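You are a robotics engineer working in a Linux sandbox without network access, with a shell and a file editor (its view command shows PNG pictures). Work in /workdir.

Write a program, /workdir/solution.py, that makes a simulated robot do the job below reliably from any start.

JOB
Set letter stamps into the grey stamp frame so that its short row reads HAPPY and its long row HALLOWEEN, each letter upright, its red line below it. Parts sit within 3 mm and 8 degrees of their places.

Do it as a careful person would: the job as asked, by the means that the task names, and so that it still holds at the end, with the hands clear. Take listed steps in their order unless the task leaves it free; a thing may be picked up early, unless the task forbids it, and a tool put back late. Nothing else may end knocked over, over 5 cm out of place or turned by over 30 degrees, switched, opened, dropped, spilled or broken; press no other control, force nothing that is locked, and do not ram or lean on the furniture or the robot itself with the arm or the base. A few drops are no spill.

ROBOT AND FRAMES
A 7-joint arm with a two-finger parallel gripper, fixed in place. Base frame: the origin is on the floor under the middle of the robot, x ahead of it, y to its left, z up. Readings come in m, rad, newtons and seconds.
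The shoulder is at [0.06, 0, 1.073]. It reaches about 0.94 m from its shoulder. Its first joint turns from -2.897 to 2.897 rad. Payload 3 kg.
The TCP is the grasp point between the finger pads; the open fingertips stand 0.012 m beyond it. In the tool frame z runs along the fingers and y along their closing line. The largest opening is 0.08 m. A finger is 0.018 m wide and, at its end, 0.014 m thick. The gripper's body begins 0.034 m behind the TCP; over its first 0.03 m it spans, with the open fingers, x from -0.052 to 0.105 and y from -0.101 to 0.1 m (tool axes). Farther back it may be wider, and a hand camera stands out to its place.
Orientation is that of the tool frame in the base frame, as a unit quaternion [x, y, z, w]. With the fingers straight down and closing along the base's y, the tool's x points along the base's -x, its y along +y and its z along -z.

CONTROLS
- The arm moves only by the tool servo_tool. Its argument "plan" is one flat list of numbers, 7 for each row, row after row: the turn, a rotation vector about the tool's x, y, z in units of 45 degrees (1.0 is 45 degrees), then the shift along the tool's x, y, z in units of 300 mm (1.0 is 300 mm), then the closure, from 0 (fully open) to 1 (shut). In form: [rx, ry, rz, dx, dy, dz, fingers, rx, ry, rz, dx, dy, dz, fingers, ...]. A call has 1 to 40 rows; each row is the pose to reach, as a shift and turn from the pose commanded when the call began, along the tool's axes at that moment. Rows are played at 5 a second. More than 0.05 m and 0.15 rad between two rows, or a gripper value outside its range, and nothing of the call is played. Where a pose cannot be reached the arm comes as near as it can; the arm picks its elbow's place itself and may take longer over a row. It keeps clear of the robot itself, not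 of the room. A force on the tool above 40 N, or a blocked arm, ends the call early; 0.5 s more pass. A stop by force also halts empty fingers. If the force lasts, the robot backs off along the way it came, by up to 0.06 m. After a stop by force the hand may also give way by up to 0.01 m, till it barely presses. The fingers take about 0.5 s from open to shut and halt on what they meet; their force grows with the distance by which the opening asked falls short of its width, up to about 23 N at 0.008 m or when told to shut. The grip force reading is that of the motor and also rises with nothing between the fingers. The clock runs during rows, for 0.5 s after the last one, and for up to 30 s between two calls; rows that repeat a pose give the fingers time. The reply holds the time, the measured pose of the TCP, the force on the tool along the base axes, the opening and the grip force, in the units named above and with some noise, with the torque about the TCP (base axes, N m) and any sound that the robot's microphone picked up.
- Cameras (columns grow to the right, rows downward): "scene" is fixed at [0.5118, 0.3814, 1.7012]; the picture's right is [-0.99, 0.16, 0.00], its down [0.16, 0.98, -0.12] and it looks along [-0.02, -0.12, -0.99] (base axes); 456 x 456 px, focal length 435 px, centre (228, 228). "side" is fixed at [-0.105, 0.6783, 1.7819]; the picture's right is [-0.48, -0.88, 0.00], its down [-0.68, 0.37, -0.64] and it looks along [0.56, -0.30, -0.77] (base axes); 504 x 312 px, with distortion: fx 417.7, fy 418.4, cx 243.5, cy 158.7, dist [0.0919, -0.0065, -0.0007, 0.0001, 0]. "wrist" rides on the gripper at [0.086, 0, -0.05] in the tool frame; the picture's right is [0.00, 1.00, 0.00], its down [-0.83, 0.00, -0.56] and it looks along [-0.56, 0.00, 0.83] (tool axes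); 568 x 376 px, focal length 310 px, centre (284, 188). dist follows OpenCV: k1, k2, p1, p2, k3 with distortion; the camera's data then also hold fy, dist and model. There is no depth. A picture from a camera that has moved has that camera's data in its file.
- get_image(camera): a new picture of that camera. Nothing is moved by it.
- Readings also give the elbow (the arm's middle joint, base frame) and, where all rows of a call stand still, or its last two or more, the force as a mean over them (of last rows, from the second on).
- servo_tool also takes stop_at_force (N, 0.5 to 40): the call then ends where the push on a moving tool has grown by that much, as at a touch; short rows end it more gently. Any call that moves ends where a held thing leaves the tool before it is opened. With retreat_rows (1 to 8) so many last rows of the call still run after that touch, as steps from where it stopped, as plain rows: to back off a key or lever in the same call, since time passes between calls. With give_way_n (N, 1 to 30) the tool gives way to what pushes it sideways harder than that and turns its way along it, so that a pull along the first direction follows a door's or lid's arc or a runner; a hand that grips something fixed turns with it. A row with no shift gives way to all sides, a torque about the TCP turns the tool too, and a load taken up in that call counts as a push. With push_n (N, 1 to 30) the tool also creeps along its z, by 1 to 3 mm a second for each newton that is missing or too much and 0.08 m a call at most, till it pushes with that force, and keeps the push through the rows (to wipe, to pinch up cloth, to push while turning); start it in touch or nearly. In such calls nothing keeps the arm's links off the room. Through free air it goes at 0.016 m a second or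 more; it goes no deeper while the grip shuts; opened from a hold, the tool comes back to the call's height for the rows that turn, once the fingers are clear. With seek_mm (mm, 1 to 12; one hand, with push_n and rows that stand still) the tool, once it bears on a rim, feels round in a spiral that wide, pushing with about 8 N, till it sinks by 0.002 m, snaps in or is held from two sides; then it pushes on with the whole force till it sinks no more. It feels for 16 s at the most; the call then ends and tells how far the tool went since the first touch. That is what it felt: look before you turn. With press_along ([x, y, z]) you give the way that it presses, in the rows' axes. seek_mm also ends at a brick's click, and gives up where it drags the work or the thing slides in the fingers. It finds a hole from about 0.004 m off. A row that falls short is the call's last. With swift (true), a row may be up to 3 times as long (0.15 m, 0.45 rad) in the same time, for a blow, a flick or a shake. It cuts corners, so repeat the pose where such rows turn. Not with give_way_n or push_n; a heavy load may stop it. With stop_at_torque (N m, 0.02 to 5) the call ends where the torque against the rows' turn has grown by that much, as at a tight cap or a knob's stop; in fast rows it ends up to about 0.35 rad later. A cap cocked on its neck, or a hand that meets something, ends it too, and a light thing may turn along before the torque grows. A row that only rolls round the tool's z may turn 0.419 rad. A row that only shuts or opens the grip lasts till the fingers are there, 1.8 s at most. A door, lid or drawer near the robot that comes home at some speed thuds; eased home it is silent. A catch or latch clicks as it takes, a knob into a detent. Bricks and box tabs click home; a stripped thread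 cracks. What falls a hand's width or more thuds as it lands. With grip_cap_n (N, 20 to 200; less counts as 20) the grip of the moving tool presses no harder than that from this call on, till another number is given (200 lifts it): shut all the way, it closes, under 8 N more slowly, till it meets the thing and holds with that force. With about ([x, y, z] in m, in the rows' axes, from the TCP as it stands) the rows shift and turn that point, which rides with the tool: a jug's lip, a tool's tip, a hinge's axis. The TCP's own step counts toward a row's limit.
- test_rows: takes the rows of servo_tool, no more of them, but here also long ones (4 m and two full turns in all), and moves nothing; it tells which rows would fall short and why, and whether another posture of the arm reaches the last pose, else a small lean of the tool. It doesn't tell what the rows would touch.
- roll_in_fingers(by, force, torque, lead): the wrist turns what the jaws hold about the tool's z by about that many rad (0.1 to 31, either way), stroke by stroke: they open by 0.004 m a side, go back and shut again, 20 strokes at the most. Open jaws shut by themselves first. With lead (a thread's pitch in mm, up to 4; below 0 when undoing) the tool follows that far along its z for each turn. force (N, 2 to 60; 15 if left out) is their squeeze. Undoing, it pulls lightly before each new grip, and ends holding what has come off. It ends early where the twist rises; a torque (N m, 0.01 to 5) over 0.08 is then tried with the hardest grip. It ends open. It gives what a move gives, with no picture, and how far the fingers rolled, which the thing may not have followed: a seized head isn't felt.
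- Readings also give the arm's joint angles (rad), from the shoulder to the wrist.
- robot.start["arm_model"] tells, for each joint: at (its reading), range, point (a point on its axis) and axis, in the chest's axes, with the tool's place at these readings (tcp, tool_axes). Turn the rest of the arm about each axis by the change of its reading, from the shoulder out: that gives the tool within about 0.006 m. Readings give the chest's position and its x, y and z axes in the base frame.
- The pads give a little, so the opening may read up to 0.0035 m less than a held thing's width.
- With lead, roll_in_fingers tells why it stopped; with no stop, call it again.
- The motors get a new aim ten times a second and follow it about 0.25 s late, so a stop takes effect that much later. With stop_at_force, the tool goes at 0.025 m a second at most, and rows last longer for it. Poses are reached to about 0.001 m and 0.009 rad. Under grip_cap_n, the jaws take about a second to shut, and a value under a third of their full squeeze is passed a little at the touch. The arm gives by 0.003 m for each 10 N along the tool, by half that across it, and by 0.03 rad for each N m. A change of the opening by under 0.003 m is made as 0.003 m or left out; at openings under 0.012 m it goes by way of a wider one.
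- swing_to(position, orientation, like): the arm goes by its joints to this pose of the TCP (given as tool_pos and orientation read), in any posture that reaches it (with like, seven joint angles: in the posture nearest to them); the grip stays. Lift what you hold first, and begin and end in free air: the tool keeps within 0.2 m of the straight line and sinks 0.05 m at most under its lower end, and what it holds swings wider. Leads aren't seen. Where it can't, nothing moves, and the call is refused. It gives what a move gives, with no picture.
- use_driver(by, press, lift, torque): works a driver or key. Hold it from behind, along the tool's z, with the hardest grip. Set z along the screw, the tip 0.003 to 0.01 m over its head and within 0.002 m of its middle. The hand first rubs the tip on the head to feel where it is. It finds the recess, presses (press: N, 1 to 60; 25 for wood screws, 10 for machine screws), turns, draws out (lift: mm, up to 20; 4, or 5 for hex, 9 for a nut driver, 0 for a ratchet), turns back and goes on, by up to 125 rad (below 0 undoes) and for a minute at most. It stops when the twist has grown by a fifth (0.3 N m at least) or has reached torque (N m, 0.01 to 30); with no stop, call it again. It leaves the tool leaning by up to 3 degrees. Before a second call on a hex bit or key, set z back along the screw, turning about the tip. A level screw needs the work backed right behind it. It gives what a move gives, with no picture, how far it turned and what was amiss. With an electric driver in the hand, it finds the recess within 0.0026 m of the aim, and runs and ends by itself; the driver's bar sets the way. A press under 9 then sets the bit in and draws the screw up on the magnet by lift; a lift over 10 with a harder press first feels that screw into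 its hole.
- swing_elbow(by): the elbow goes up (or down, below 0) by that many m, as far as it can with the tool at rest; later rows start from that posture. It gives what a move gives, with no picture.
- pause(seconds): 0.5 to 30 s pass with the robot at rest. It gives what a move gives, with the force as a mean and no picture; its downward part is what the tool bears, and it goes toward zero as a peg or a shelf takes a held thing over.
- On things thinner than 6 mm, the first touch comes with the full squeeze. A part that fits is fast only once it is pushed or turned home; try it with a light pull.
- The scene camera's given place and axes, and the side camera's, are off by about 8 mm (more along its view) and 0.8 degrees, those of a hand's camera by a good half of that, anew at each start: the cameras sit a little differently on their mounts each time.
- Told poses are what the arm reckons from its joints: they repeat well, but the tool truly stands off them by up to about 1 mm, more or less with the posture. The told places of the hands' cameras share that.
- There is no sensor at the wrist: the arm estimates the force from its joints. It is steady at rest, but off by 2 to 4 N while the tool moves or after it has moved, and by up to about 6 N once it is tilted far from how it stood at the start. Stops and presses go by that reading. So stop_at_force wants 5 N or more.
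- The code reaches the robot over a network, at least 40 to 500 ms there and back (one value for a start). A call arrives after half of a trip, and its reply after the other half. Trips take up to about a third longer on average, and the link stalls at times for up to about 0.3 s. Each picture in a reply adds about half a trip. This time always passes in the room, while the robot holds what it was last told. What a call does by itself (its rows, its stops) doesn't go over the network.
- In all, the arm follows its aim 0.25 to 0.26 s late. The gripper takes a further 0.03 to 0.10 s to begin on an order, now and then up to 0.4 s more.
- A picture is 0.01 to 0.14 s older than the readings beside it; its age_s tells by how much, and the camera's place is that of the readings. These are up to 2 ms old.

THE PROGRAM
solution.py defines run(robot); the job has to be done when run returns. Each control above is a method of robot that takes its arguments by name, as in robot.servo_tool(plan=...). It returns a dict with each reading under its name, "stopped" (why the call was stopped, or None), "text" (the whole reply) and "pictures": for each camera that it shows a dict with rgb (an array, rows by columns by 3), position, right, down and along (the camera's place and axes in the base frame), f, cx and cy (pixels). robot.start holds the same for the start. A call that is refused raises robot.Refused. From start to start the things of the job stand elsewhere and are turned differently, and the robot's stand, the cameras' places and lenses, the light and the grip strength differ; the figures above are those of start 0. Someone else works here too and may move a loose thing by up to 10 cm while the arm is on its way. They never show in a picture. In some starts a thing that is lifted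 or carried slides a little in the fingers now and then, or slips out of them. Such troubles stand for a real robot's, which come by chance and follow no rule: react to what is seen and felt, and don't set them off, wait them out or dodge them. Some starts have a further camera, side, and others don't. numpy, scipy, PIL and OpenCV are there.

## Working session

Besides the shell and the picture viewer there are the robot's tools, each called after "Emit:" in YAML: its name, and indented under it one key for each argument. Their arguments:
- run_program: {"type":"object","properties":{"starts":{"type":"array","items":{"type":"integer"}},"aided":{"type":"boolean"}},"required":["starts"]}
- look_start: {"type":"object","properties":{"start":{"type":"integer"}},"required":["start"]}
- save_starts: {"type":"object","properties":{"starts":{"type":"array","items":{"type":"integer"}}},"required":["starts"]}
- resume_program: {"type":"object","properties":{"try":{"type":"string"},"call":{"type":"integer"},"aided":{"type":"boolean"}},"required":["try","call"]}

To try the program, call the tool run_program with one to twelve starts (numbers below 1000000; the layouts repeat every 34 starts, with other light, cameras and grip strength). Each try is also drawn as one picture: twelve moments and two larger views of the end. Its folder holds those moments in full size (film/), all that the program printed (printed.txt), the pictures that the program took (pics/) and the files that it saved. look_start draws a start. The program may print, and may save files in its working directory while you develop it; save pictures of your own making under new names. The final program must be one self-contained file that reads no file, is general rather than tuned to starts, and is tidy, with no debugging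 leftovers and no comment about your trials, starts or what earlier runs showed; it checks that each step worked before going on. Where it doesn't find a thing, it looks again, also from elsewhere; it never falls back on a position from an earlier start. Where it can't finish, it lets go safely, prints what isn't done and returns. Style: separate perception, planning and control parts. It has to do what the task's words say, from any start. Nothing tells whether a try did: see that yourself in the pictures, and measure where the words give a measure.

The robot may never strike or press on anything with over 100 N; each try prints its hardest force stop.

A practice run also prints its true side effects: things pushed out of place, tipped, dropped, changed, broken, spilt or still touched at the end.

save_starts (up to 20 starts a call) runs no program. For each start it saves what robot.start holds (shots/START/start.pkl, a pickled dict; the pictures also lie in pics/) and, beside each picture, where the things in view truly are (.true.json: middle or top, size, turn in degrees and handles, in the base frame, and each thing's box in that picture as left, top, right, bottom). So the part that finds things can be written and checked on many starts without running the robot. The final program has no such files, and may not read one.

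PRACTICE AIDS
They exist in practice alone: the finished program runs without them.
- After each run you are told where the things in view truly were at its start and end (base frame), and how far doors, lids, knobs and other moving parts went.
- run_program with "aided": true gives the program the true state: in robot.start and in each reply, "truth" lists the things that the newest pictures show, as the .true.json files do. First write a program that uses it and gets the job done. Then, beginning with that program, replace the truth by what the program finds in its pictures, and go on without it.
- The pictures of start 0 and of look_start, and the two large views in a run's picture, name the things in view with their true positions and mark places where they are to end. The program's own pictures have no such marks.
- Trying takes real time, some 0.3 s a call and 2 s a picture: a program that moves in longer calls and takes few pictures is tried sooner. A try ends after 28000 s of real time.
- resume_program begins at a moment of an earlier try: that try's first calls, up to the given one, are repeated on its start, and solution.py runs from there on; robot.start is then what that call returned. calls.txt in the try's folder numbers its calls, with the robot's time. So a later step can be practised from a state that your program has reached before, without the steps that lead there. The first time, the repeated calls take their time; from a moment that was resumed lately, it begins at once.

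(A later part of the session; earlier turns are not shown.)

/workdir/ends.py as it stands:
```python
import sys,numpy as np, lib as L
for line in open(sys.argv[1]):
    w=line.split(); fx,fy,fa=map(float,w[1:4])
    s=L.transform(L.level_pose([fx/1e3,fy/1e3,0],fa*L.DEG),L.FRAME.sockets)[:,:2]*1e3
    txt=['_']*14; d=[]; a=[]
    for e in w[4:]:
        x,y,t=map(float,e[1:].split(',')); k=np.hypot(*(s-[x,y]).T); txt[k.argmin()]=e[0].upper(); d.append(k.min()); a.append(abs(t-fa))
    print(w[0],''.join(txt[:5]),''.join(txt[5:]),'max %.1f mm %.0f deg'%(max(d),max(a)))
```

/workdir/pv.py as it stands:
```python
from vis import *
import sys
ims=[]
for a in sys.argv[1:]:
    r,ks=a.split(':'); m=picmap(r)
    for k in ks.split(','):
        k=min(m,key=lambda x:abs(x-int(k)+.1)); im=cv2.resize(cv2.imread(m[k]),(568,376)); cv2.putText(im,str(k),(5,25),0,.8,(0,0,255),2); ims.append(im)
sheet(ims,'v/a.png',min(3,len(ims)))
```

Emit:
run_program:
  starts: [1023,1024,1025,1026,1027,1028,1029,1030,1031,1032,1033]

```text
start 1023: the program ran to its end; ended at 539 s after 281 calls; force stops 0; side effects: none; picture: runs/031_start1023/film.png
truly, at the start (base frame, m): stamp frame middle [0.493, 0.474, 0.748], turned -41.0 degrees; letter h stamp middle [0.534, 0.73, 0.757], turned 43.0 degrees; letter a stamp middle [0.37, 0.404, 0.757], turned 26.0 degrees; letter p stamp middle [0.355, 0.344, 0.757], turned -122.0 degrees; letter p stamp middle [0.679, 0.226, 0.764], turned -34.0 degrees; letter y stamp middle [0.361, 0.455, 0.757], turned -44.0 degrees; letter h stamp middle [0.445, 0.339, 0.757], turned 38.0 degrees; letter a stamp middle [0.439, 0.393, 0.757], turned -37.0 degrees; letter l stamp middle [0.596, 0.589, 0.757], turned -36.0 degrees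; letter l stamp middle [0.706, 0.265, 0.764], turned -34.0 degrees; letter o stamp middle [0.301, 0.624, 0.764], turned -54.0 degrees; letter w stamp middle [0.54, 0.628, 0.757], turned 112.0 degrees; letter e stamp middle [0.468, 0.699, 0.757], turned -55.0 degrees; letter e stamp middle [0.658, 0.565, 0.757], turned 151.0 degrees; letter n stamp middle [0.667, 0.291, 0.764], turned 146.0 degrees; letter t stamp middle [0.263, 0.596, 0.764], turned -54.0 degrees
truly, at the end (base frame, m): stamp frame middle [0.493, 0.474, 0.748], turned -41.0 degrees; letter h stamp middle [0.398, 0.531, 0.758], turned -41.0 degrees; letter a stamp middle [0.418, 0.513, 0.758], turned -41.0 degrees; letter p stamp middle [0.511, 0.496, 0.758], turned -41.0 degrees; letter p stamp middle [0.531, 0.478, 0.758], turned -41.0 degrees; letter y stamp middle [0.552, 0.46, 0.758], turned -41.0 degrees; letter h stamp middle [0.471, 0.531, 0.758], turned -42.0 degrees; letter a stamp middle [0.491, 0.514, 0.758], turned -41.0 degrees; letter l stamp middle [0.459, 0.477, 0.758], turned -41.0 degrees; letter l stamp middle [0.439, 0.495, 0.758], turned -41.0 degrees; letter o stamp middle [0.479, 0.46, 0.758], turned -41.0 degrees; letter w stamp middle [0.5, 0.442, 0.758], turned -41.0 degrees; letter e stamp middle [0.52, 0.424, 0.758], turned -41.0 degrees; letter e stamp middle [0.54, 0.406, 0.758], turned -41.0 degrees; letter n stamp middle [0.561, 0.388, 0.758], turned -41.0 degrees; letter s stamp middle [0.64, 0.253, 0.764], turned -34.0 degrees
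At letter 4 (L) of HALLOWEEN: the L is not where it stood.
Done: the frame reads HAPPY / HALLOWEEN.

start 1024: the program ran to its end; ended at 536 s after 295 calls; force stops 0; side effects: none; picture: runs/031_start1024/film.png
truly, at the start (base frame, m): stamp frame middle [0.621, 0.444, 0.748], turned -45.0 degrees; letter h stamp middle [0.489, 0.415, 0.757], turned 132.0 degrees; letter a stamp middle [0.549, 0.35, 0.757], turned 173.0 degrees; letter p stamp middle [0.406, 0.466, 0.757], turned 28.0 degrees; letter p stamp middle [0.765, 0.187, 0.764], turned -46.0 degrees; letter y stamp middle [0.632, 0.589, 0.757], turned -108.0 degrees; letter h stamp middle [0.574, 0.184, 0.757], turned -73.0 degrees; letter a stamp middle [0.787, 0.469, 0.757], turned 147.0 degrees; letter l stamp middle [0.335, 0.491, 0.757], turned 29.0 degrees; letter l stamp middle [0.799, 0.219, 0.764], turned -46.0 degrees; letter o stamp middle [0.43, 0.593, 0.764], turned -45.0 degrees; letter w stamp middle [0.748, 0.113, 0.757], turned 35.0 degrees; letter e stamp middle [0.452, 0.338, 0.757], turned 81.0 degrees; letter e stamp middle [0.89, 0.228, 0.757], turned 165.0 degrees; letter n stamp middle [0.767, 0.253, 0.764], turned 134.0 degrees; letter t stamp middle [0.397, 0.559, 0.764], turned -45.0 degrees
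truly, at the end (base frame, m): stamp frame middle [0.621, 0.444, 0.748], turned -45.0 degrees; letter h stamp middle [0.602, 0.502, 0.758], turned -45.0 degrees; letter a stamp middle [0.622, 0.483, 0.758], turned -45.0 degrees; letter p stamp middle [0.641, 0.464, 0.758], turned -45.0 degrees; letter p stamp middle [0.66, 0.445, 0.758], turned -45.0 degrees; letter y stamp middle [0.679, 0.426, 0.758], turned -45.0 degrees; letter h stamp middle [0.53, 0.507, 0.758], turned -45.0 degrees; letter a stamp middle [0.55, 0.487, 0.758], turned -45.0 degrees; letter l stamp middle [0.569, 0.468, 0.758], turned -45.0 degrees; letter l stamp middle [0.588, 0.449, 0.758], turned -45.0 degrees; letter o stamp middle [0.607, 0.43, 0.758], turned -45.0 degrees; letter w stamp middle [0.625, 0.411, 0.758], turned -45.0 degrees; letter e stamp middle [0.645, 0.392, 0.758], turned -45.0 degrees; letter e stamp middle [0.664, 0.373, 0.758], turned -45.0 degrees; letter n stamp middle [0.684, 0.354, 0.758], turned -45.0 degrees; letter s stamp middle [0.733, 0.221, 0.764], turned -46.0 degrees
At letter 1 (H) of HAPPY: the H is not where it stood.
Done: the frame reads HAPPY / HALLOWEEN.

start 1025: the program ran to its end; ended at 579 s after 323 calls; force stops 0; side effects: none; picture: runs/031_start1025/film.png
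truly, at the start (base frame, m): stamp frame middle [0.513, 0.462, 0.748], turned -46.0 degrees; letter h stamp middle [0.563, 0.543, 0.757], turned -77.0 degrees; letter a stamp middle [0.568, 0.623, 0.757], turned -110.0 degrees; letter p stamp middle [0.315, 0.735, 0.757], turned 38.0 degrees; letter p stamp middle [0.663, 0.222, 0.764], turned -45.0 degrees; letter y stamp middle [0.369, 0.399, 0.757], turned -11.0 degrees; letter h stamp middle [0.591, 0.156, 0.757], turned -4.0 degrees; letter a stamp middle [0.411, 0.342, 0.757], turned -158.0 degrees; letter l stamp middle [0.314, 0.439, 0.757], turned -83.0 degrees; letter l stamp middle [0.697, 0.255, 0.764], turned -45.0 degrees; letter o stamp middle [0.325, 0.624, 0.764], turned -45.0 degrees; letter w stamp middle [0.425, 0.263, 0.757], turned -139.0 degrees; letter e stamp middle [0.434, 0.671, 0.757], turned -128.0 degrees; letter e stamp middle [0.441, 0.379, 0.757], turned 37.0 degrees; letter n stamp middle [0.663, 0.288, 0.764], turned 135.0 degrees; letter s stamp middle [0.63, 0.255, 0.764], turned -45.0 degrees
truly, at the end (base frame, m): stamp frame middle [0.513, 0.462, 0.748], turned -46.0 degrees; letter h stamp middle [0.496, 0.521, 0.758], turned -48.0 degrees; letter a stamp middle [0.443, 0.507, 0.758], turned -47.0 degrees; letter p stamp middle [0.552, 0.462, 0.758], turned -47.0 degrees; letter p stamp middle [0.533, 0.482, 0.758], turned -47.0 degrees; letter y stamp middle [0.571, 0.443, 0.758], turned -47.0 degrees; letter h stamp middle [0.424, 0.526, 0.758], turned -47.0 degrees; letter a stamp middle [0.515, 0.501, 0.758], turned -46.0 degrees; letter l stamp middle [0.461, 0.488, 0.758], turned -47.0 degrees; letter l stamp middle [0.48, 0.468, 0.758], turned -46.0 degrees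; letter o stamp middle [0.499, 0.449, 0.758], turned -47.0 degrees; letter w stamp middle [0.518, 0.429, 0.758], turned -47.0 degrees; letter e stamp middle [0.536, 0.41, 0.758], turned -47.0 degrees; letter e stamp middle [0.555, 0.39, 0.758], turned -48.0 degrees; letter n stamp middle [0.574, 0.37, 0.758], turned -47.0 degrees; letter s stamp middle [0.63, 0.255, 0.764], turned -45.0 degrees
At letter 5 (Y) of HAPPY: the stamp slipped out of the fingers.
At letter 5 (Y) of HAPPY: the fingers did not get hold of a stamp's head.
Done: the frame reads HAPPY / HALLOWEEN.

start 1026: the program ran to its end; ended at 522 s after 245 calls; force stops 0; side effects: none; picture: runs/031_start1026/film.png
truly, at the start (base frame, m): stamp frame middle [0.462, 0.363, 0.748], turned -45.0 degrees; letter h stamp middle [0.475, 0.211, 0.757], turned -45.0 degrees; letter a stamp middle [0.445, 0.629, 0.757], turned 12.0 degrees; letter p stamp middle [0.566, 0.505, 0.757], turned 158.0 degrees; letter p stamp middle [0.628, 0.116, 0.764], turned -45.0 degrees; letter y stamp middle [0.436, 0.572, 0.757], turned 151.0 degrees; letter h stamp middle [0.522, 0.086, 0.757], turned -54.0 degrees; letter a stamp middle [0.592, 0.372, 0.757], turned -90.0 degrees; letter l stamp middle [0.394, 0.615, 0.757], turned -55.0 degrees; letter l stamp middle [0.661, 0.149, 0.764], turned -45.0 degrees; letter o stamp middle [0.288, 0.522, 0.764], turned -45.0 degrees; letter w stamp middle [0.728, 0.374, 0.757], turned 105.0 degrees; letter e stamp middle [0.191, 0.379, 0.757], turned 141.0 degrees; letter e stamp middle [0.627, 0.331, 0.757], turned -161.0 degrees; letter n stamp middle [0.628, 0.182, 0.764], turned 135.0 degrees; letter s stamp middle [0.595, 0.149, 0.764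], turned -45.0 degrees
truly, at the end (base frame, m): stamp frame middle [0.462, 0.363, 0.748], turned -45.0 degrees; letter h stamp middle [0.444, 0.421, 0.758], turned -46.0 degrees; letter a stamp middle [0.391, 0.406, 0.758], turned -45.0 degrees; letter p stamp middle [0.482, 0.383, 0.758], turned -46.0 degrees; letter p stamp middle [0.501, 0.364, 0.758], turned -45.0 degrees; letter y stamp middle [0.52, 0.345, 0.758], turned -46.0 degrees; letter h stamp middle [0.372, 0.426, 0.758], turned -45.0 degrees; letter a stamp middle [0.463, 0.402, 0.758], turned -45.0 degrees; letter l stamp middle [0.41, 0.387, 0.758], turned -45.0 degrees; letter l stamp middle [0.429, 0.368, 0.758], turned -44.0 degrees; letter o stamp middle [0.448, 0.349, 0.758], turned -45.0 degrees; letter w stamp middle [0.467, 0.33, 0.758], turned -45.0 degrees; letter e stamp middle [0.486, 0.311, 0.758], turned -45.0 degrees; letter e stamp middle [0.506, 0.292, 0.758], turned -45.0 degrees; letter n stamp middle [0.525, 0.273, 0.758], turned -45.0 degrees; letter s stamp middle [0.595, 0.149, 0.764], turned -45.0 degrees
Done: the frame reads HAPPY / HALLOWEEN.

start 1027: the program ran to its end; ended at 488 s after 285 calls; force stops 0; side effects: none; picture: runs/031_start1027/film.png
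truly, at the start (base frame, m): stamp frame middle [0.562, 0.454, 0.748], turned -48.0 degrees; letter h stamp middle [0.455, 0.396, 0.757], turned -133.0 degrees; letter a stamp middle [0.3, 0.419, 0.757], turned -139.0 degrees; letter p stamp middle [0.446, 0.674, 0.757], turned -134.0 degrees; letter p stamp middle [0.699, 0.187, 0.764], turned -45.0 degrees; letter y stamp middle [0.236, 0.561, 0.757], turned -98.0 degrees; letter h stamp middle [0.569, 0.212, 0.757], turned 131.0 degrees; letter a stamp middle [0.811, 0.462, 0.757], turned -65.0 degrees; letter l stamp middle [0.257, 0.513, 0.757], turned -133.0 degrees; letter l stamp middle [0.732, 0.22, 0.764], turned -45.0 degrees; letter o stamp middle [0.359, 0.593, 0.764], turned -45.0 degrees; letter w stamp middle [0.414, 0.41, 0.757], turned 161.0 degrees; letter e stamp middle [0.509, 0.677, 0.757], turned -26.0 degrees; letter e stamp middle [0.636, 0.112, 0.757], turned -17.0 degrees; letter n stamp middle [0.699, 0.253, 0.764], turned 135.0 degrees; letter t stamp middle [0.326, 0.559, 0.764], turned -45.0 degrees
truly, at the end (base frame, m): stamp frame middle [0.562, 0.454, 0.748], turned -48.0 degrees; letter h stamp middle [0.475, 0.52, 0.758], turned -48.0 degrees; letter a stamp middle [0.565, 0.493, 0.758], turned -48.0 degrees; letter p stamp middle [0.583, 0.473, 0.758], turned -48.0 degrees; letter p stamp middle [0.601, 0.453, 0.758], turned -48.0 degrees; letter y stamp middle [0.619, 0.433, 0.758], turned -48.0 degrees; letter h stamp middle [0.546, 0.513, 0.758], turned -48.0 degrees; letter a stamp middle [0.492, 0.5, 0.758], turned -47.0 degrees; letter l stamp middle [0.51, 0.48, 0.758], turned -47.0 degrees; letter l stamp middle [0.529, 0.46, 0.758], turned -48.0 degrees;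 letter o stamp middle [0.547, 0.441, 0.758], turned -48.0 degrees; letter w stamp middle [0.566, 0.42, 0.758], turned -48.0 degrees; letter e stamp middle [0.602, 0.38, 0.758], turned -48.0 degrees; letter e stamp middle [0.583, 0.401, 0.758], turned -48.0 degrees; letter n stamp middle [0.62, 0.361, 0.758], turned -48.0 degrees; letter s stamp middle [0.665, 0.22, 0.764], turned -45.0 degrees
Done: the frame reads HAPPY / HALLOWEEN.

start 1028: the program ran to its end; ended at 539 s after 246 calls; force stops 0; side effects: none; picture: runs/031_start1028/film.png
truly, at the start (base frame, m): stamp frame middle [0.585, 0.409, 0.748], turned -45.0 degrees; letter h stamp middle [0.434, 0.438, 0.757], turned 114.0 degrees; letter a stamp middle [0.6, 0.574, 0.757], turned -86.0 degrees; letter p stamp middle [0.624, 0.515, 0.757], turned -96.0 degrees; letter p stamp middle [0.743, 0.147, 0.764], turned -40.0 degrees; letter y stamp middle [0.329, 0.358, 0.757], turned -156.0 degrees; letter h stamp middle [0.669, 0.125, 0.757], turned -177.0 degrees; letter a stamp middle [0.586, 0.186, 0.757], turned -120.0 degrees; letter l stamp middle [0.484, 0.369, 0.757], turned 108.0 degrees; letter l stamp middle [0.773, 0.183, 0.764], turned -40.0 degrees; letter o stamp middle [0.395, 0.563, 0.764], turned -36.0 degrees; letter w stamp middle [0.532, 0.225, 0.757], turned -89.0 degrees; letter e stamp middle [0.538, 0.667, 0.757], turned 53.0 degrees; letter e stamp middle [0.44, 0.274, 0.757], turned -157.0 degrees; letter n stamp middle [0.737, 0.214, 0.764], turned 140.0 degrees; letter t stamp middle [0.367, 0.525, 0.764], turned -36.0 degrees
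truly, at the end (base frame, m): stamp frame middle [0.585, 0.409, 0.748], turned -45.0 degrees; letter h stamp middle [0.495, 0.471, 0.758], turned -46.0 degrees; letter a stamp middle [0.514, 0.452, 0.758], turned -45.0 degrees; letter p stamp middle [0.605, 0.429, 0.758], turned -45.0 degrees; letter p stamp middle [0.624, 0.41, 0.758], turned -45.0 degrees; letter y stamp middle [0.643, 0.391, 0.758], turned -45.0 degrees; letter h stamp middle [0.567, 0.467, 0.758], turned -45.0 degrees; letter a stamp middle [0.586, 0.448, 0.758], turned -45.0 degrees; letter l stamp middle [0.552, 0.414, 0.758], turned -46.0 degrees; letter l stamp middle [0.533, 0.433, 0.758], turned -45.0 degrees; letter o stamp middle [0.572, 0.395, 0.758], turned -46.0 degrees; letter w stamp middle [0.591, 0.376, 0.758], turned -46.0 degrees; letter e stamp middle [0.629, 0.338, 0.758], turned -46.0 degrees; letter e stamp middle [0.61, 0.357, 0.758], turned -45.0 degrees; letter n stamp middle [0.647, 0.318, 0.758], turned -45.0 degrees; letter s stamp middle [0.707, 0.178, 0.764], turned -40.0 degrees
Done: the frame reads HAPPY / HALLOWEEN.

start 1029: the program ran to its end; ended at 471 s after 265 calls; force stops 0; side effects: none; picture: runs/031_start1029/film.png
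truly, at the start (base frame, m): stamp frame middle [0.512, 0.39, 0.748], turned -47.0 degrees; letter h stamp middle [0.319, 0.322, 0.757], turned -121.0 degrees; letter a stamp middle [0.343, 0.676, 0.757], turned 102.0 degrees; letter p stamp middle [0.381, 0.334, 0.757], turned 163.0 degrees; letter p stamp middle [0.663, 0.151, 0.764], turned -45.0 degrees; letter y stamp middle [0.422, 0.315, 0.757], turned 119.0 degrees; letter h stamp middle [0.724, 0.427, 0.757], turned -149.0 degrees; letter a stamp middle [0.607, 0.502, 0.757], turned -77.0 degrees; letter l stamp middle [0.264, 0.429, 0.757], turned 145.0 degrees; letter l stamp middle [0.697, 0.185, 0.764], turned -45.0 degrees; letter o stamp middle [0.307, 0.561, 0.764], turned -39.0 degrees; letter w stamp middle [0.572, 0.538, 0.757], turned -138.0 degrees; letter e stamp middle [0.348, 0.382, 0.757], turned 48.0 degrees; letter e stamp middle [0.795, 0.255, 0.757], turned 46.0 degrees; letter n stamp middle [0.663, 0.218, 0.764], turned 135.0 degrees; letter t stamp middle [0.277, 0.524, 0.764], turned -39.0 degrees
truly, at the end (base frame, m): stamp frame middle [0.512, 0.39, 0.748], turned -47.0 degrees; letter h stamp middle [0.424, 0.457, 0.758], turned -47.0 degrees; letter a stamp middle [0.443, 0.436, 0.758], turned -47.0 degrees; letter p stamp middle [0.533, 0.409, 0.758], turned -46.0 degrees; letter p stamp middle [0.551, 0.39, 0.758], turned -47.0 degrees; letter y stamp middle [0.57, 0.37, 0.758], turned -46.0 degrees; letter h stamp middle [0.497, 0.449, 0.758], turned -47.0 degrees; letter a stamp middle [0.515, 0.43, 0.758], turned -47.0 degrees; letter l stamp middle [0.462, 0.416, 0.758], turned -47.0 degrees; letter l stamp middle [0.479, 0.397, 0.758], turned -48.0 degrees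; letter o stamp middle [0.497, 0.377, 0.758], turned -46.0 degrees; letter w stamp middle [0.516, 0.357, 0.758], turned -47.0 degrees; letter e stamp middle [0.535, 0.337, 0.758], turned -47.0 degrees; letter e stamp middle [0.553, 0.318, 0.758], turned -47.0 degrees; letter n stamp middle [0.571, 0.298, 0.758], turned -47.0 degrees; letter s stamp middle [0.63, 0.185, 0.764], turned -45.0 degrees
Done: the frame reads HAPPY / HALLOWEEN.

start 1030: the program ran to its end; ended at 702 s after 347 calls; force stops 0; side effects: none; picture: runs/031_start1030/film.png
truly, at the start (base frame, m): stamp frame middle [0.51, 0.487, 0.748], turned -44.0 degrees; letter h stamp middle [0.516, 0.75, 0.757], turned -47.0 degrees; letter a stamp middle [0.189, 0.573, 0.757], turned 115.0 degrees; letter p stamp middle [0.447, 0.663, 0.757], turned 68.0 degrees; letter p stamp middle [0.663, 0.222, 0.764], turned -45.0 degrees; letter y stamp middle [0.294, 0.515, 0.757], turned 84.0 degrees; letter h stamp middle [0.784, 0.41, 0.757], turned -144.0 degrees; letter a stamp middle [0.429, 0.392, 0.757], turned -48.0 degrees; letter l stamp middle [0.283, 0.462, 0.757], turned -51.0 degrees; letter l stamp middle [0.697, 0.255, 0.764], turned -45.0 degrees; letter o stamp middle [0.317, 0.639, 0.764], turned -45.0 degrees; letter w stamp middle [0.791, 0.279, 0.757], turned -90.0 degrees; letter e stamp middle [0.634, 0.5, 0.757], turned -178.0 degrees; letter e stamp middle [0.372, 0.47, 0.757], turned -152.0 degrees; letter n stamp middle [0.663, 0.288, 0.764], turned 135.0 degrees; letter t stamp middle [0.284, 0.606, 0.764], turned -45.0 degrees
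truly, at the end (base frame, m): stamp frame middle [0.51, 0.487, 0.748], turned -44.0 degrees; letter h stamp middle [0.419, 0.549, 0.758], turned -44.0 degrees; letter a stamp middle [0.511, 0.526, 0.758], turned -44.0 degrees; letter p stamp middle [0.53, 0.508, 0.758], turned -44.0 degrees; letter p stamp middle [0.549, 0.488, 0.758], turned -45.0 degrees; letter y stamp middle [0.568, 0.47, 0.758], turned -44.0 degrees; letter h stamp middle [0.491, 0.546, 0.758], turned -44.0 degrees; letter a stamp middle [0.438, 0.53, 0.758], turned -44.0 degrees; letter l stamp middle [0.458, 0.511, 0.758], turned -44.0 degrees; letter l stamp middle [0.477, 0.492, 0.758], turned -44.0 degrees; letter o stamp middle [0.497, 0.474, 0.758], turned -44.0 degrees; letter w stamp middle [0.516, 0.455, 0.758], turned -44.0 degrees; letter e stamp middle [0.535, 0.436, 0.758], turned -44.0 degrees; letter e stamp middle [0.555, 0.417, 0.758], turned -44.0 degrees; letter n stamp middle [0.574, 0.398, 0.758], turned -44.0 degrees; letter s stamp middle [0.63, 0.255, 0.764], turned -45.0 degrees
At letter 2 (A) of HAPPY: the A is not where it stood.
At letter 5 (Y) of HAPPY: the stamp slipped out of the fingers.
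Done: the frame reads HAPPY / HALLOWEEN.

start 1031: the program ran to its end; ended at 563 s after 282 calls; force stops 0; side effects: none; picture: runs/031_start1031/film.png
truly, at the start (base frame, m): stamp frame middle [0.548, 0.365, 0.748], turned -41.0 degrees; letter h stamp middle [0.664, 0.446, 0.757], turned -59.0 degrees; letter a stamp middle [0.38, 0.367, 0.757], turned -48.0 degrees; letter p stamp middle [0.327, 0.335, 0.757], turned 133.0 degrees; letter p stamp middle [0.699, 0.116, 0.764], turned -45.0 degrees; letter y stamp middle [0.464, 0.172, 0.757], turned -47.0 degrees; letter h stamp middle [0.474, 0.304, 0.757], turned 141.0 degrees; letter a stamp middle [0.771, 0.434, 0.757], turned 72.0 degrees; letter l stamp middle [0.568, 0.613, 0.757], turned 169.0 degrees; letter l stamp middle [0.732, 0.149, 0.764], turned -45.0 degrees; letter o stamp middle [0.359, 0.522, 0.764], turned -45.0 degrees; letter w stamp middle [0.569, 0.489, 0.757], turned -135.0 degrees; letter e stamp middle [0.407, 0.241, 0.757], turned -26.0 degrees; letter e stamp middle [0.516, 0.125, 0.757], turned -30.0 degrees; letter n stamp middle [0.699, 0.182, 0.764], turned 135.0 degrees; letter s stamp middle [0.665, 0.149, 0.764], turned -45.0 degrees
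truly, at the end (base frame, m): stamp frame middle [0.548, 0.365, 0.748], turned -41.0 degrees; letter h stamp middle [0.453, 0.421, 0.758], turned -41.0 degrees; letter a stamp middle [0.546, 0.404, 0.758], turned -41.0 degrees; letter p stamp middle [0.566, 0.386, 0.758], turned -41.0 degrees; letter p stamp middle [0.586, 0.369, 0.758], turned -41.0 degrees; letter y stamp middle [0.607, 0.351, 0.758], turned -41.0 degrees; letter h stamp middle [0.526, 0.422, 0.758], turned -40.0 degrees; letter a stamp middle [0.474, 0.403, 0.758], turned -41.0 degrees; letter l stamp middle [0.494, 0.386, 0.758], turned -41.0 degrees; letter l stamp middle [0.514, 0.368, 0.758], turned -42.0 degrees; letter o stamp middle [0.535, 0.351, 0.758], turned -41.0 degrees; letter w stamp middle [0.555, 0.332, 0.758], turned -41.0 degrees; letter e stamp middle [0.576, 0.315, 0.758], turned -41.0 degrees; letter e stamp middle [0.596, 0.297, 0.758], turned -41.0 degrees; letter n stamp middle [0.616, 0.279, 0.758], turned -41.0 degrees; letter s stamp middle [0.665, 0.149, 0.764], turned -45.0 degrees
Done: the frame reads HAPPY / HALLOWEEN.

start 1032: the program ran to its end; ended at 498 s after 265 calls; force stops 0; side effects: none; picture: runs/031_start1032/film.png
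truly, at the start (base frame, m): stamp frame middle [0.467, 0.373, 0.748], turned -45.0 degrees; letter h stamp middle [0.287, 0.277, 0.757], turned 33.0 degrees; letter a stamp middle [0.563, 0.5, 0.757], turned -106.0 degrees; letter p stamp middle [0.311, 0.339, 0.757], turned -53.0 degrees; letter p stamp middle [0.628, 0.116, 0.764], turned -45.0 degrees; letter y stamp middle [0.328, 0.656, 0.757], turned -162.0 degrees; letter h stamp middle [0.691, 0.355, 0.757], turned -64.0 degrees; letter a stamp middle [0.745, 0.292, 0.757], turned 33.0 degrees; letter l stamp middle [0.392, 0.646, 0.757], turned 102.0 degrees; letter l stamp middle [0.661, 0.149, 0.764], turned -45.0 degrees; letter o stamp middle [0.289, 0.522, 0.764], turned -45.0 degrees; letter w stamp middle [0.372, 0.262, 0.757], turned 118.0 degrees; letter e stamp middle [0.153, 0.39, 0.757], turned -10.0 degrees; letter e stamp middle [0.493, 0.492, 0.757], turned -25.0 degrees; letter n stamp middle [0.628, 0.182, 0.764], turned 135.0 degrees; letter s stamp middle [0.595, 0.149, 0.764], turned -45.0 degrees
truly, at the end (base frame, m): stamp frame middle [0.467, 0.373, 0.748], turned -45.0 degrees; letter h stamp middle [0.378, 0.436, 0.758], turned -45.0 degrees; letter a stamp middle [0.469, 0.412, 0.758], turned -46.0 degrees; letter p stamp middle [0.487, 0.393, 0.758], turned -45.0 degrees; letter p stamp middle [0.506, 0.373, 0.758], turned -47.0 degrees; letter y stamp middle [0.525, 0.354, 0.758], turned -45.0 degrees; letter h stamp middle [0.45, 0.432, 0.758], turned -46.0 degrees; letter a stamp middle [0.396, 0.417, 0.758], turned -46.0 degrees; letter l stamp middle [0.434, 0.378, 0.758], turned -45.0 degrees; letter l stamp middle [0.415, 0.398, 0.758], turned -46.0 degrees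; letter o stamp middle [0.453, 0.359, 0.758], turned -46.0 degrees; letter w stamp middle [0.472, 0.34, 0.758], turned -46.0 degrees; letter e stamp middle [0.491, 0.321, 0.758], turned -45.0 degrees; letter e stamp middle [0.51, 0.301, 0.758], turned -45.0 degrees; letter n stamp middle [0.529, 0.282, 0.758], turned -46.0 degrees; letter s stamp middle [0.595, 0.149, 0.764], turned -45.0 degrees
Done: the frame reads HAPPY / HALLOWEEN.

start 1033: the program ran to its end; ended at 643 s after 360 calls; force stops 0; side effects: none; picture: runs/031_start1033/film.png
truly, at the start (base frame, m): stamp frame middle [0.473, 0.428, 0.748], turned -41.0 degrees; letter h stamp middle [0.304, 0.361, 0.757], turned -45.0 degrees; letter a stamp middle [0.207, 0.453, 0.757], turned 122.0 degrees; letter p stamp middle [0.492, 0.542, 0.757], turned 115.0 degrees; letter p stamp middle [0.628, 0.187, 0.764], turned -45.0 degrees; letter y stamp middle [0.245, 0.38, 0.757], turned 87.0 degrees; letter h stamp middle [0.709, 0.378, 0.757], turned 111.0 degrees; letter a stamp middle [0.298, 0.417, 0.757], turned 87.0 degrees; letter l stamp middle [0.536, 0.675, 0.757], turned -39.0 degrees; letter l stamp middle [0.661, 0.22, 0.764], turned -45.0 degrees; letter o stamp middle [0.276, 0.593, 0.764], turned -46.0 degrees; letter w stamp middle [0.415, 0.35, 0.757], turned -80.0 degrees; letter e stamp middle [0.434, 0.671, 0.757], turned -7.0 degrees; letter e stamp middle [0.561, 0.579, 0.757], turned 8.0 degrees; letter n stamp middle [0.628, 0.253, 0.764], turned 135.0 degrees; letter s stamp middle [0.595, 0.22, 0.764], turned -45.0 degrees
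truly, at the end (base frame, m): stamp frame middle [0.473, 0.428, 0.748], turned -41.0 degrees; letter h stamp middle [0.378, 0.484, 0.758], turned -41.0 degrees; letter a stamp middle [0.399, 0.466, 0.758], turned -40.0 degrees; letter p stamp middle [0.511, 0.432, 0.758], turned -41.0 degrees; letter p stamp middle [0.491, 0.45, 0.758], turned -41.0 degrees; letter y stamp middle [0.532, 0.414, 0.758], turned -41.0 degrees; letter h stamp middle [0.45, 0.485, 0.758], turned -41.0 degrees; letter a stamp middle [0.471, 0.467, 0.758], turned -40.0 degrees; letter l stamp middle [0.439, 0.431, 0.758], turned -41.0 degrees; letter l stamp middle [0.419, 0.449, 0.758], turned -41.0 degrees; letter o stamp middle [0.459, 0.413, 0.758], turned -41.0 degrees; letter w stamp middle [0.48, 0.396, 0.758], turned -41.0 degrees; letter e stamp middle [0.521, 0.36, 0.758], turned -41.0 degrees; letter e stamp middle [0.501, 0.378, 0.758], turned -41.0 degrees; letter n stamp middle [0.541, 0.342, 0.758], turned -41.0 degrees; letter s stamp middle [0.595, 0.22, 0.764], turned -45.0 degrees
At letter 2 (A) of HALLOWEEN: the stamp slipped out of the fingers.
At letter 2 (A) of HALLOWEEN: the hand met something on its way down.
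At letter 2 (A) of HALLOWEEN: the stamp slipped out of the fingers.
Done: the frame reads HAPPY / HALLOWEEN.
```

```bash
cd /workdir && cat > ends030.txt <<'E'
1012 475 584 -44 h456,641,-44 a403,626,-44 p514,586,-45 p494,604,-45 y534,567,-44 h383,645,-45 a475,623,-45 l423,607,-45 l442,589,-44 o461,569,-44 w480,551,-44 e520,514,-44 e500,532,-44 n539,495,-44
1013 396 524 -44 h305,584,-45 a324,566,-44 p435,525,-45 p415,544,-44 y454,507,-44 h377,582,-44 a396,563,-44 l344,547,-44 l363,528,-44 o382,510,-44 w402,490,-44 e440,452,-44 e421,472,-44 n460,434,-44
1014 377 471 -40 h281,525,-40 a374,510,-40 p394,492,-40 p415,475,-40 y436,457,-40 h353,527,-39 a302,508,-40 l322,491,-40 l343,473,-40 o364,456,-40 w384,439,-40 e426,403,-41 e405,421,-40 n447,387,-40
1015 522 559 -54 h441,634,-54 a529,597,-55 p545,576,-54 p560,554,-54 y577,532,-54 h513,619,-54 a458,612,-54 l474,591,-55 l490,569,-54 o506,547,-54 w522,525,-53 e538,504,-54 e554,482,-54 n570,460,-54
1016 444 479 -45 h354,542,-46 a373,523,-45 p483,480,-45 p464,499,-46 y502,461,-45 h426,537,-46 a445,518,-46 l392,504,-46 l411,484,-46 o430,466,-45 w449,446,-46 e468,427,-46 e487,408,-45 n506,389,-46
1017 449 422 -47 h433,481,-48 a451,461,-48 p488,421,-48 p469,441,-47 y505,401,-47 h361,488,-48 a379,469,-47 l398,448,-47 l416,429,-47 o434,409,-48 w452,388,-47 e489,349,-48 e470,368,-48 n507,329,-48
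1018 574 474 -36 h547,528,-35 a496,506,-36 p612,481,-35 p590,497,-36 y634,465,-36 h475,521,-36 a568,513,-35 l540,474,-36 l518,490,-36 o562,458,-36 w584,442,-36 e628,411,-36 e606,427,-36 n650,394,-36
1019 447 491 -43 h355,550,-43 a374,532,-43 p486,492,-44 p466,511,-43 y505,474,-43 h427,549,-43 a446,530,-44 l394,513,-43 l413,495,-43 o433,476,-43 w453,458,-44 e472,439,-44 e492,421,-44 n512,402,-44
1020 582 427 -44 h491,488,-44 a510,469,-44 p602,448,-44 p621,429,-44 y640,410,-44 h563,485,-44 a582,466,-44 l530,451,-44 l549,431,-44 o568,413,-44 w588,394,-44 e607,376,-44 e627,357,-44 n646,338,-44
1021 392 489 -47 h304,553,-47 a322,535,-47 p431,489,-46 p413,509,-47 y450,469,-46 h376,548,-47 a394,528,-47 l341,515,-47 l359,495,-46 o378,476,-47 w397,456,-47 e433,417,-47 e415,437,-47 n452,396,-47
1022 444 550 -45 h354,613,-45 a444,589,-45 p464,570,-45 p483,551,-46 y502,532,-45 h425,608,-45 a373,594,-45 l392,574,-45 l411,556,-45 o430,536,-45 w449,517,-45 e487,479,-45 e468,498,-45 n506,460,-45
1023 493 474 -41 h398,531,-41 a418,513,-41 p511,496,-41 p531,478,-41 y552,460,-41 h471,531,-42 a491,514,-41 l459,477,-41 l439,495,-41 o479,460,-41 w500,442,-41 e520,424,-41 e540,406,-41 n561,388,-41
1024 621 444 -45 h602,502,-45 a622,483,-45 p641,464,-45 p660,445,-45 y679,426,-45 h530,507,-45 a550,487,-45 l569,468,-45 l588,449,-45 o607,430,-45 w625,411,-45 e645,392,-45 e664,373,-45 n684,354,-45
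1025 513 462 -46 h496,521,-48 a443,507,-47 p552,462,-47 p533,482,-47 y571,443,-47 h424,526,-47 a515,501,-46 l461,488,-47 l480,468,-46 o499,449,-47 w518,429,-47 e536,410,-47 e555,390,-48 n574,370,-47
1026 462 363 -45 h444,421,-46 a391,406,-45 p482,383,-46 p501,364,-45 y520,345,-46 h372,426,-45 a463,402,-45 l410,387,-45 l429,368,-44 o448,349,-45 w467,330,-45 e486,311,-45 e506,292,-45 n525,273,-45
1027 562 454 -48 h475,520,-48 a565,493,-48 p583,473,-48 p601,453,-48 y619,433,-48 h546,513,-48 a492,500,-47 l510,480,-47 l529,460,-48 o547,441,-48 w566,420,-48 e602,380,-48 e583,401,-48 n620,361,-48
1028 585 409 -45 h495,471,-46 a514,452,-45 p605,429,-45 p624,410,-45 y643,391,-45 h567,467,-45 a586,448,-45 l552,414,-46 l533,433,-45 o572,395,-46 w591,376,-46 e629,338,-46 e610,357,-45 n647,318,-45
1029 512 390 -47 h424,457,-47 a443,436,-47 p533,409,-46 p551,390,-47 y570,370,-46 h497,449,-47 a515,430,-47 l462,416,-47 l479,397,-48 o497,377,-46 w516,357,-47 e535,337,-47 e553,318,-47 n571,298,-47
1030 510 487 -44 h419,549,-44 a511,526,-44 p530,508,-44 p549,488,-45 y568,470,-44 h491,546,-44 a438,530,-44 l458,511,-44 l477,492,-44 o497,474,-44 w516,455,-44 e535,436,-44 e555,417,-44 n574,398,-44
1031 548 365 -41 h453,421,-41 a546,404,-41 p566,386,-41 p586,369,-41 y607,351,-41 h526,422,-40 a474,403,-41 l494,386,-41 l514,368,-42 o535,351,-41 w555,332,-41 e576,315,-41 e596,297,-41 n616,279,-41
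1032 467 373 -45 h378,436,-45 a469,412,-46 p487,393,-45 p506,373,-47 y525,354,-45 h450,432,-46 a396,417,-46 l434,378,-45 l415,398,-46 o453,359,-46 w472,340,-46 e491,321,-45 e510,301,-45 n529,282,-46
1033 473 428 -41 h378,484,-41 a399,466,-40 p511,432,-41 p491,450,-41 y532,414,-41 h450,485,-41 a471,467,-40 l439,431,-41 l419,449,-41 o459,413,-41 w480,396,-41 e521,360,-41 e501,378,-41 n541,342,-41
E
python3 ends.py ends030.txt
for m in "slipped" "not where" "met something" "did not get hold" "Not done" "Done:"; do echo "$m: $(cat runs/0{29,30,31}_start*/printed.txt | grep -c "$m") times in $(grep -l "$m" runs/0{29,30,31}_start*/printed.txt | wc -l) tries"; done
md5sum solution.py runs/031_start1033/solution.py runs/029_start1000/solution.py
python3 pv.py $(for s in 1022; do echo 030_start$s:9999; done; for s in $(seq 1023 1033); do echo 031_start$s:9999; done) && echo ok
```

```text
1012 HAPPY HALLOWEEN max 0.9 mm 1 deg
1013 HAPPY HALLOWEEN max 1.4 mm 1 deg
1014 HAPPY HALLOWEEN max 1.1 mm 1 deg
1015 HAPPY HALLOWEEN max 1.5 mm 1 deg
1016 HAPPY HALLOWEEN max 1.2 mm 1 deg
1017 HAPPY HALLOWEEN max 1.5 mm 1 deg
1018 HAPPY HALLOWEEN max 0.9 mm 1 deg
1019 HAPPY HALLOWEEN max 1.1 mm 1 deg
1020 HAPPY HALLOWEEN max 1.1 mm 0 deg
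1021 HAPPY HALLOWEEN max 1.4 mm 1 deg
1022 HAPPY HALLOWEEN max 1.1 mm 1 deg
1023 HAPPY HALLOWEEN max 1.4 mm 1 deg
1024 HAPPY HALLOWEEN max 1.0 mm 0 deg
1025 HAPPY HALLOWEEN max 1.1 mm 2 deg
1026 HAPPY HALLOWEEN max 1.0 mm 1 deg
1027 HAPPY HALLOWEEN max 1.3 mm 1 deg
1028 HAPPY HALLOWEEN max 1.2 mm 1 deg
1029 HAPPY HALLOWEEN max 1.7 mm 1 deg
1030 HAPPY HALLOWEEN max 1.6 mm 1 deg
1031 HAPPY HALLOWEEN max 1.1 mm 1 deg
1032 HAPPY HALLOWEEN max 1.7 mm 2 deg
1033 HAPPY HALLOWEEN max 0.9 mm 1 deg
slipped: 8 times in 6 tries
not where: 8 times in 8 tries
met something: 4 times in 3 tries
did not get hold: 1 times in 1 tries
Not done: 0 times in 0 tries
Done:: 34 times in 34 tries
0ddafb2864dd428d8b5699ff968d1aa6  solution.py
0ddafb2864dd428d8b5699ff968d1aa6  runs/031_start1033/solution.py
0ddafb2864dd428d8b5699ff968d1aa6  runs/029_start1000/solution.py
ok
```

View /workdir/v/a.png

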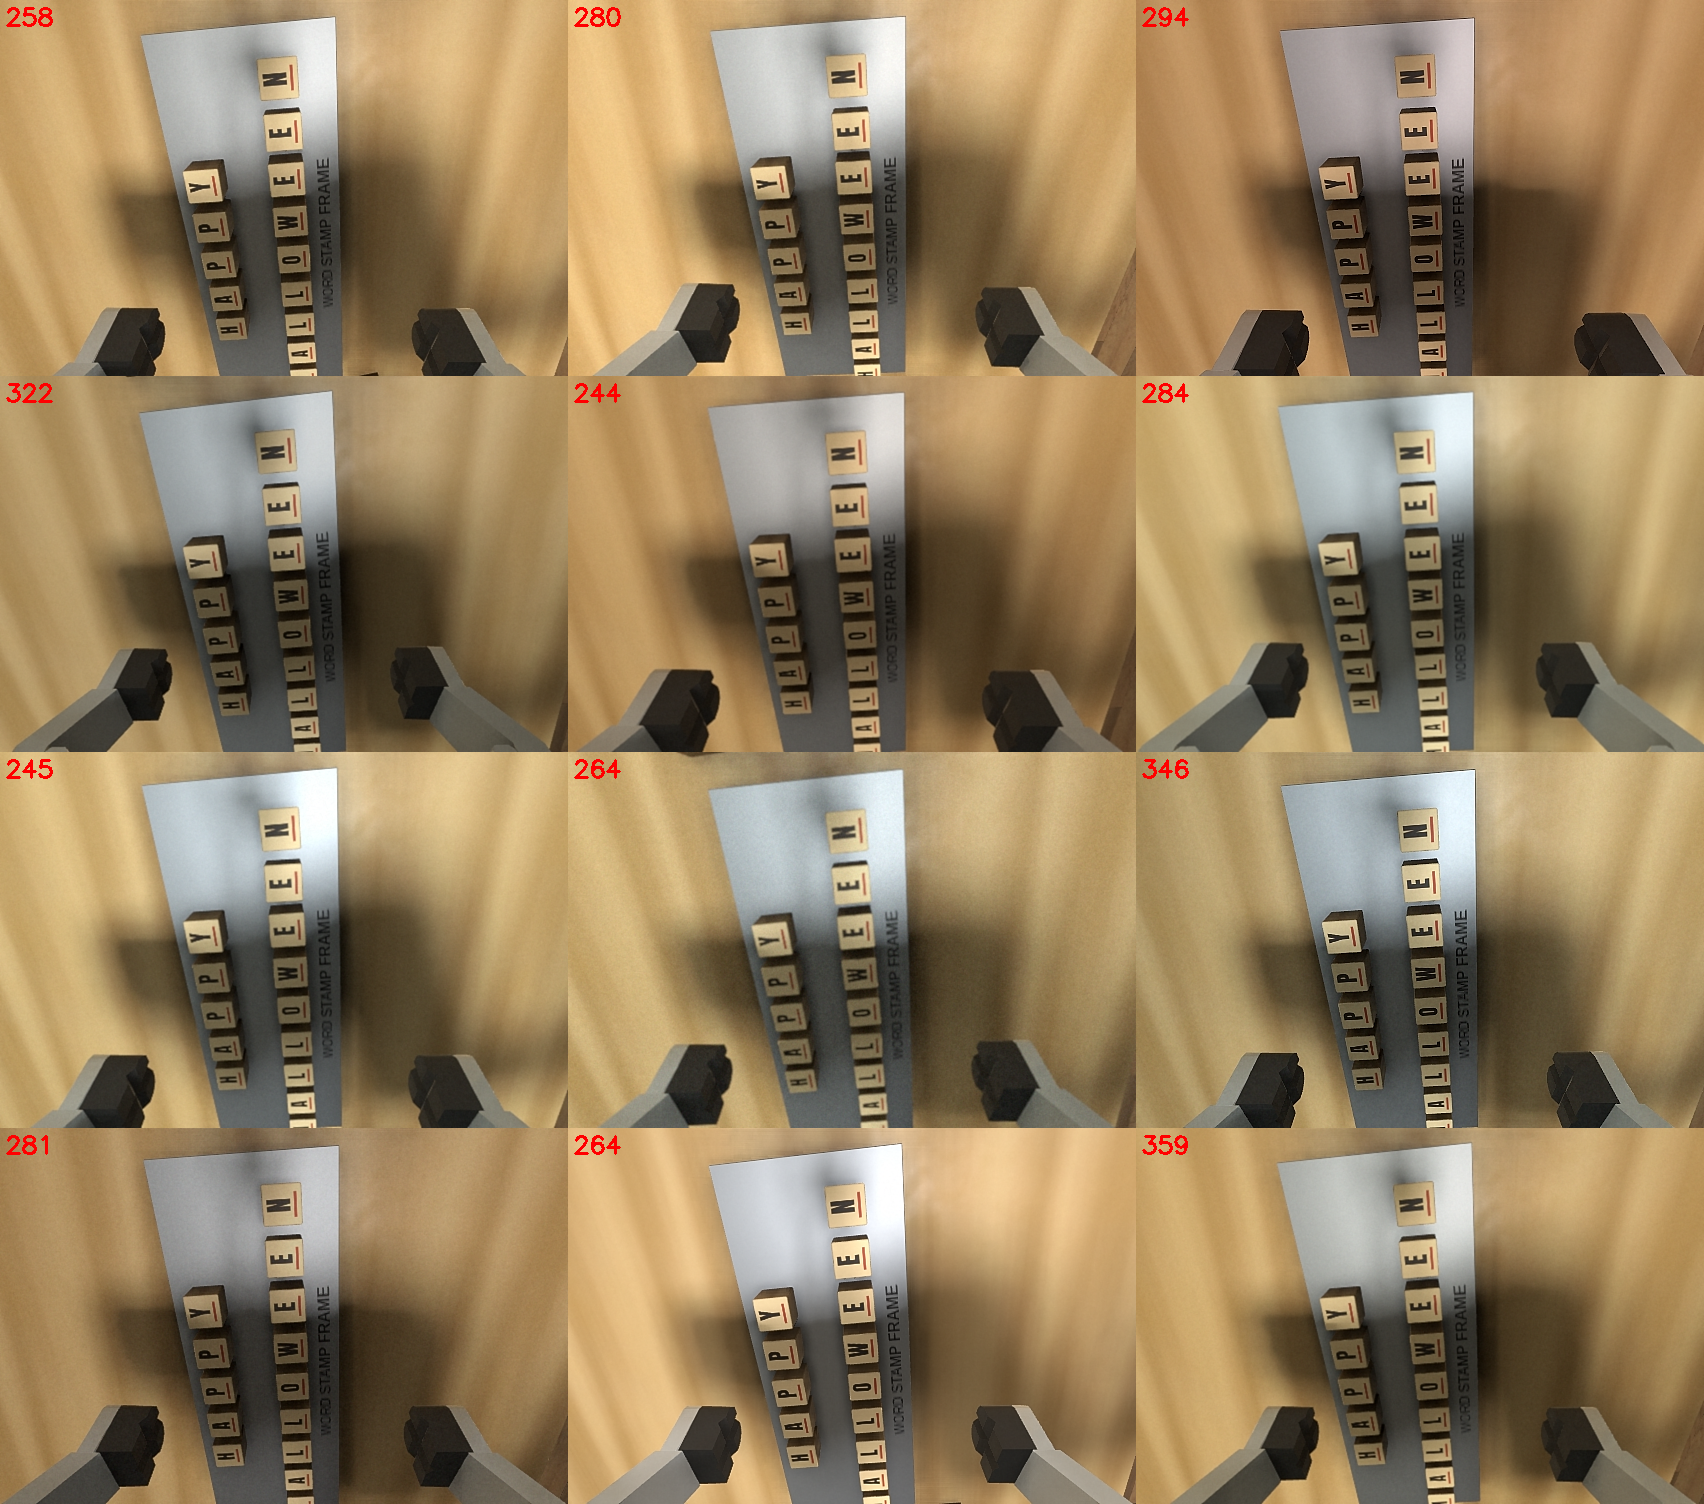

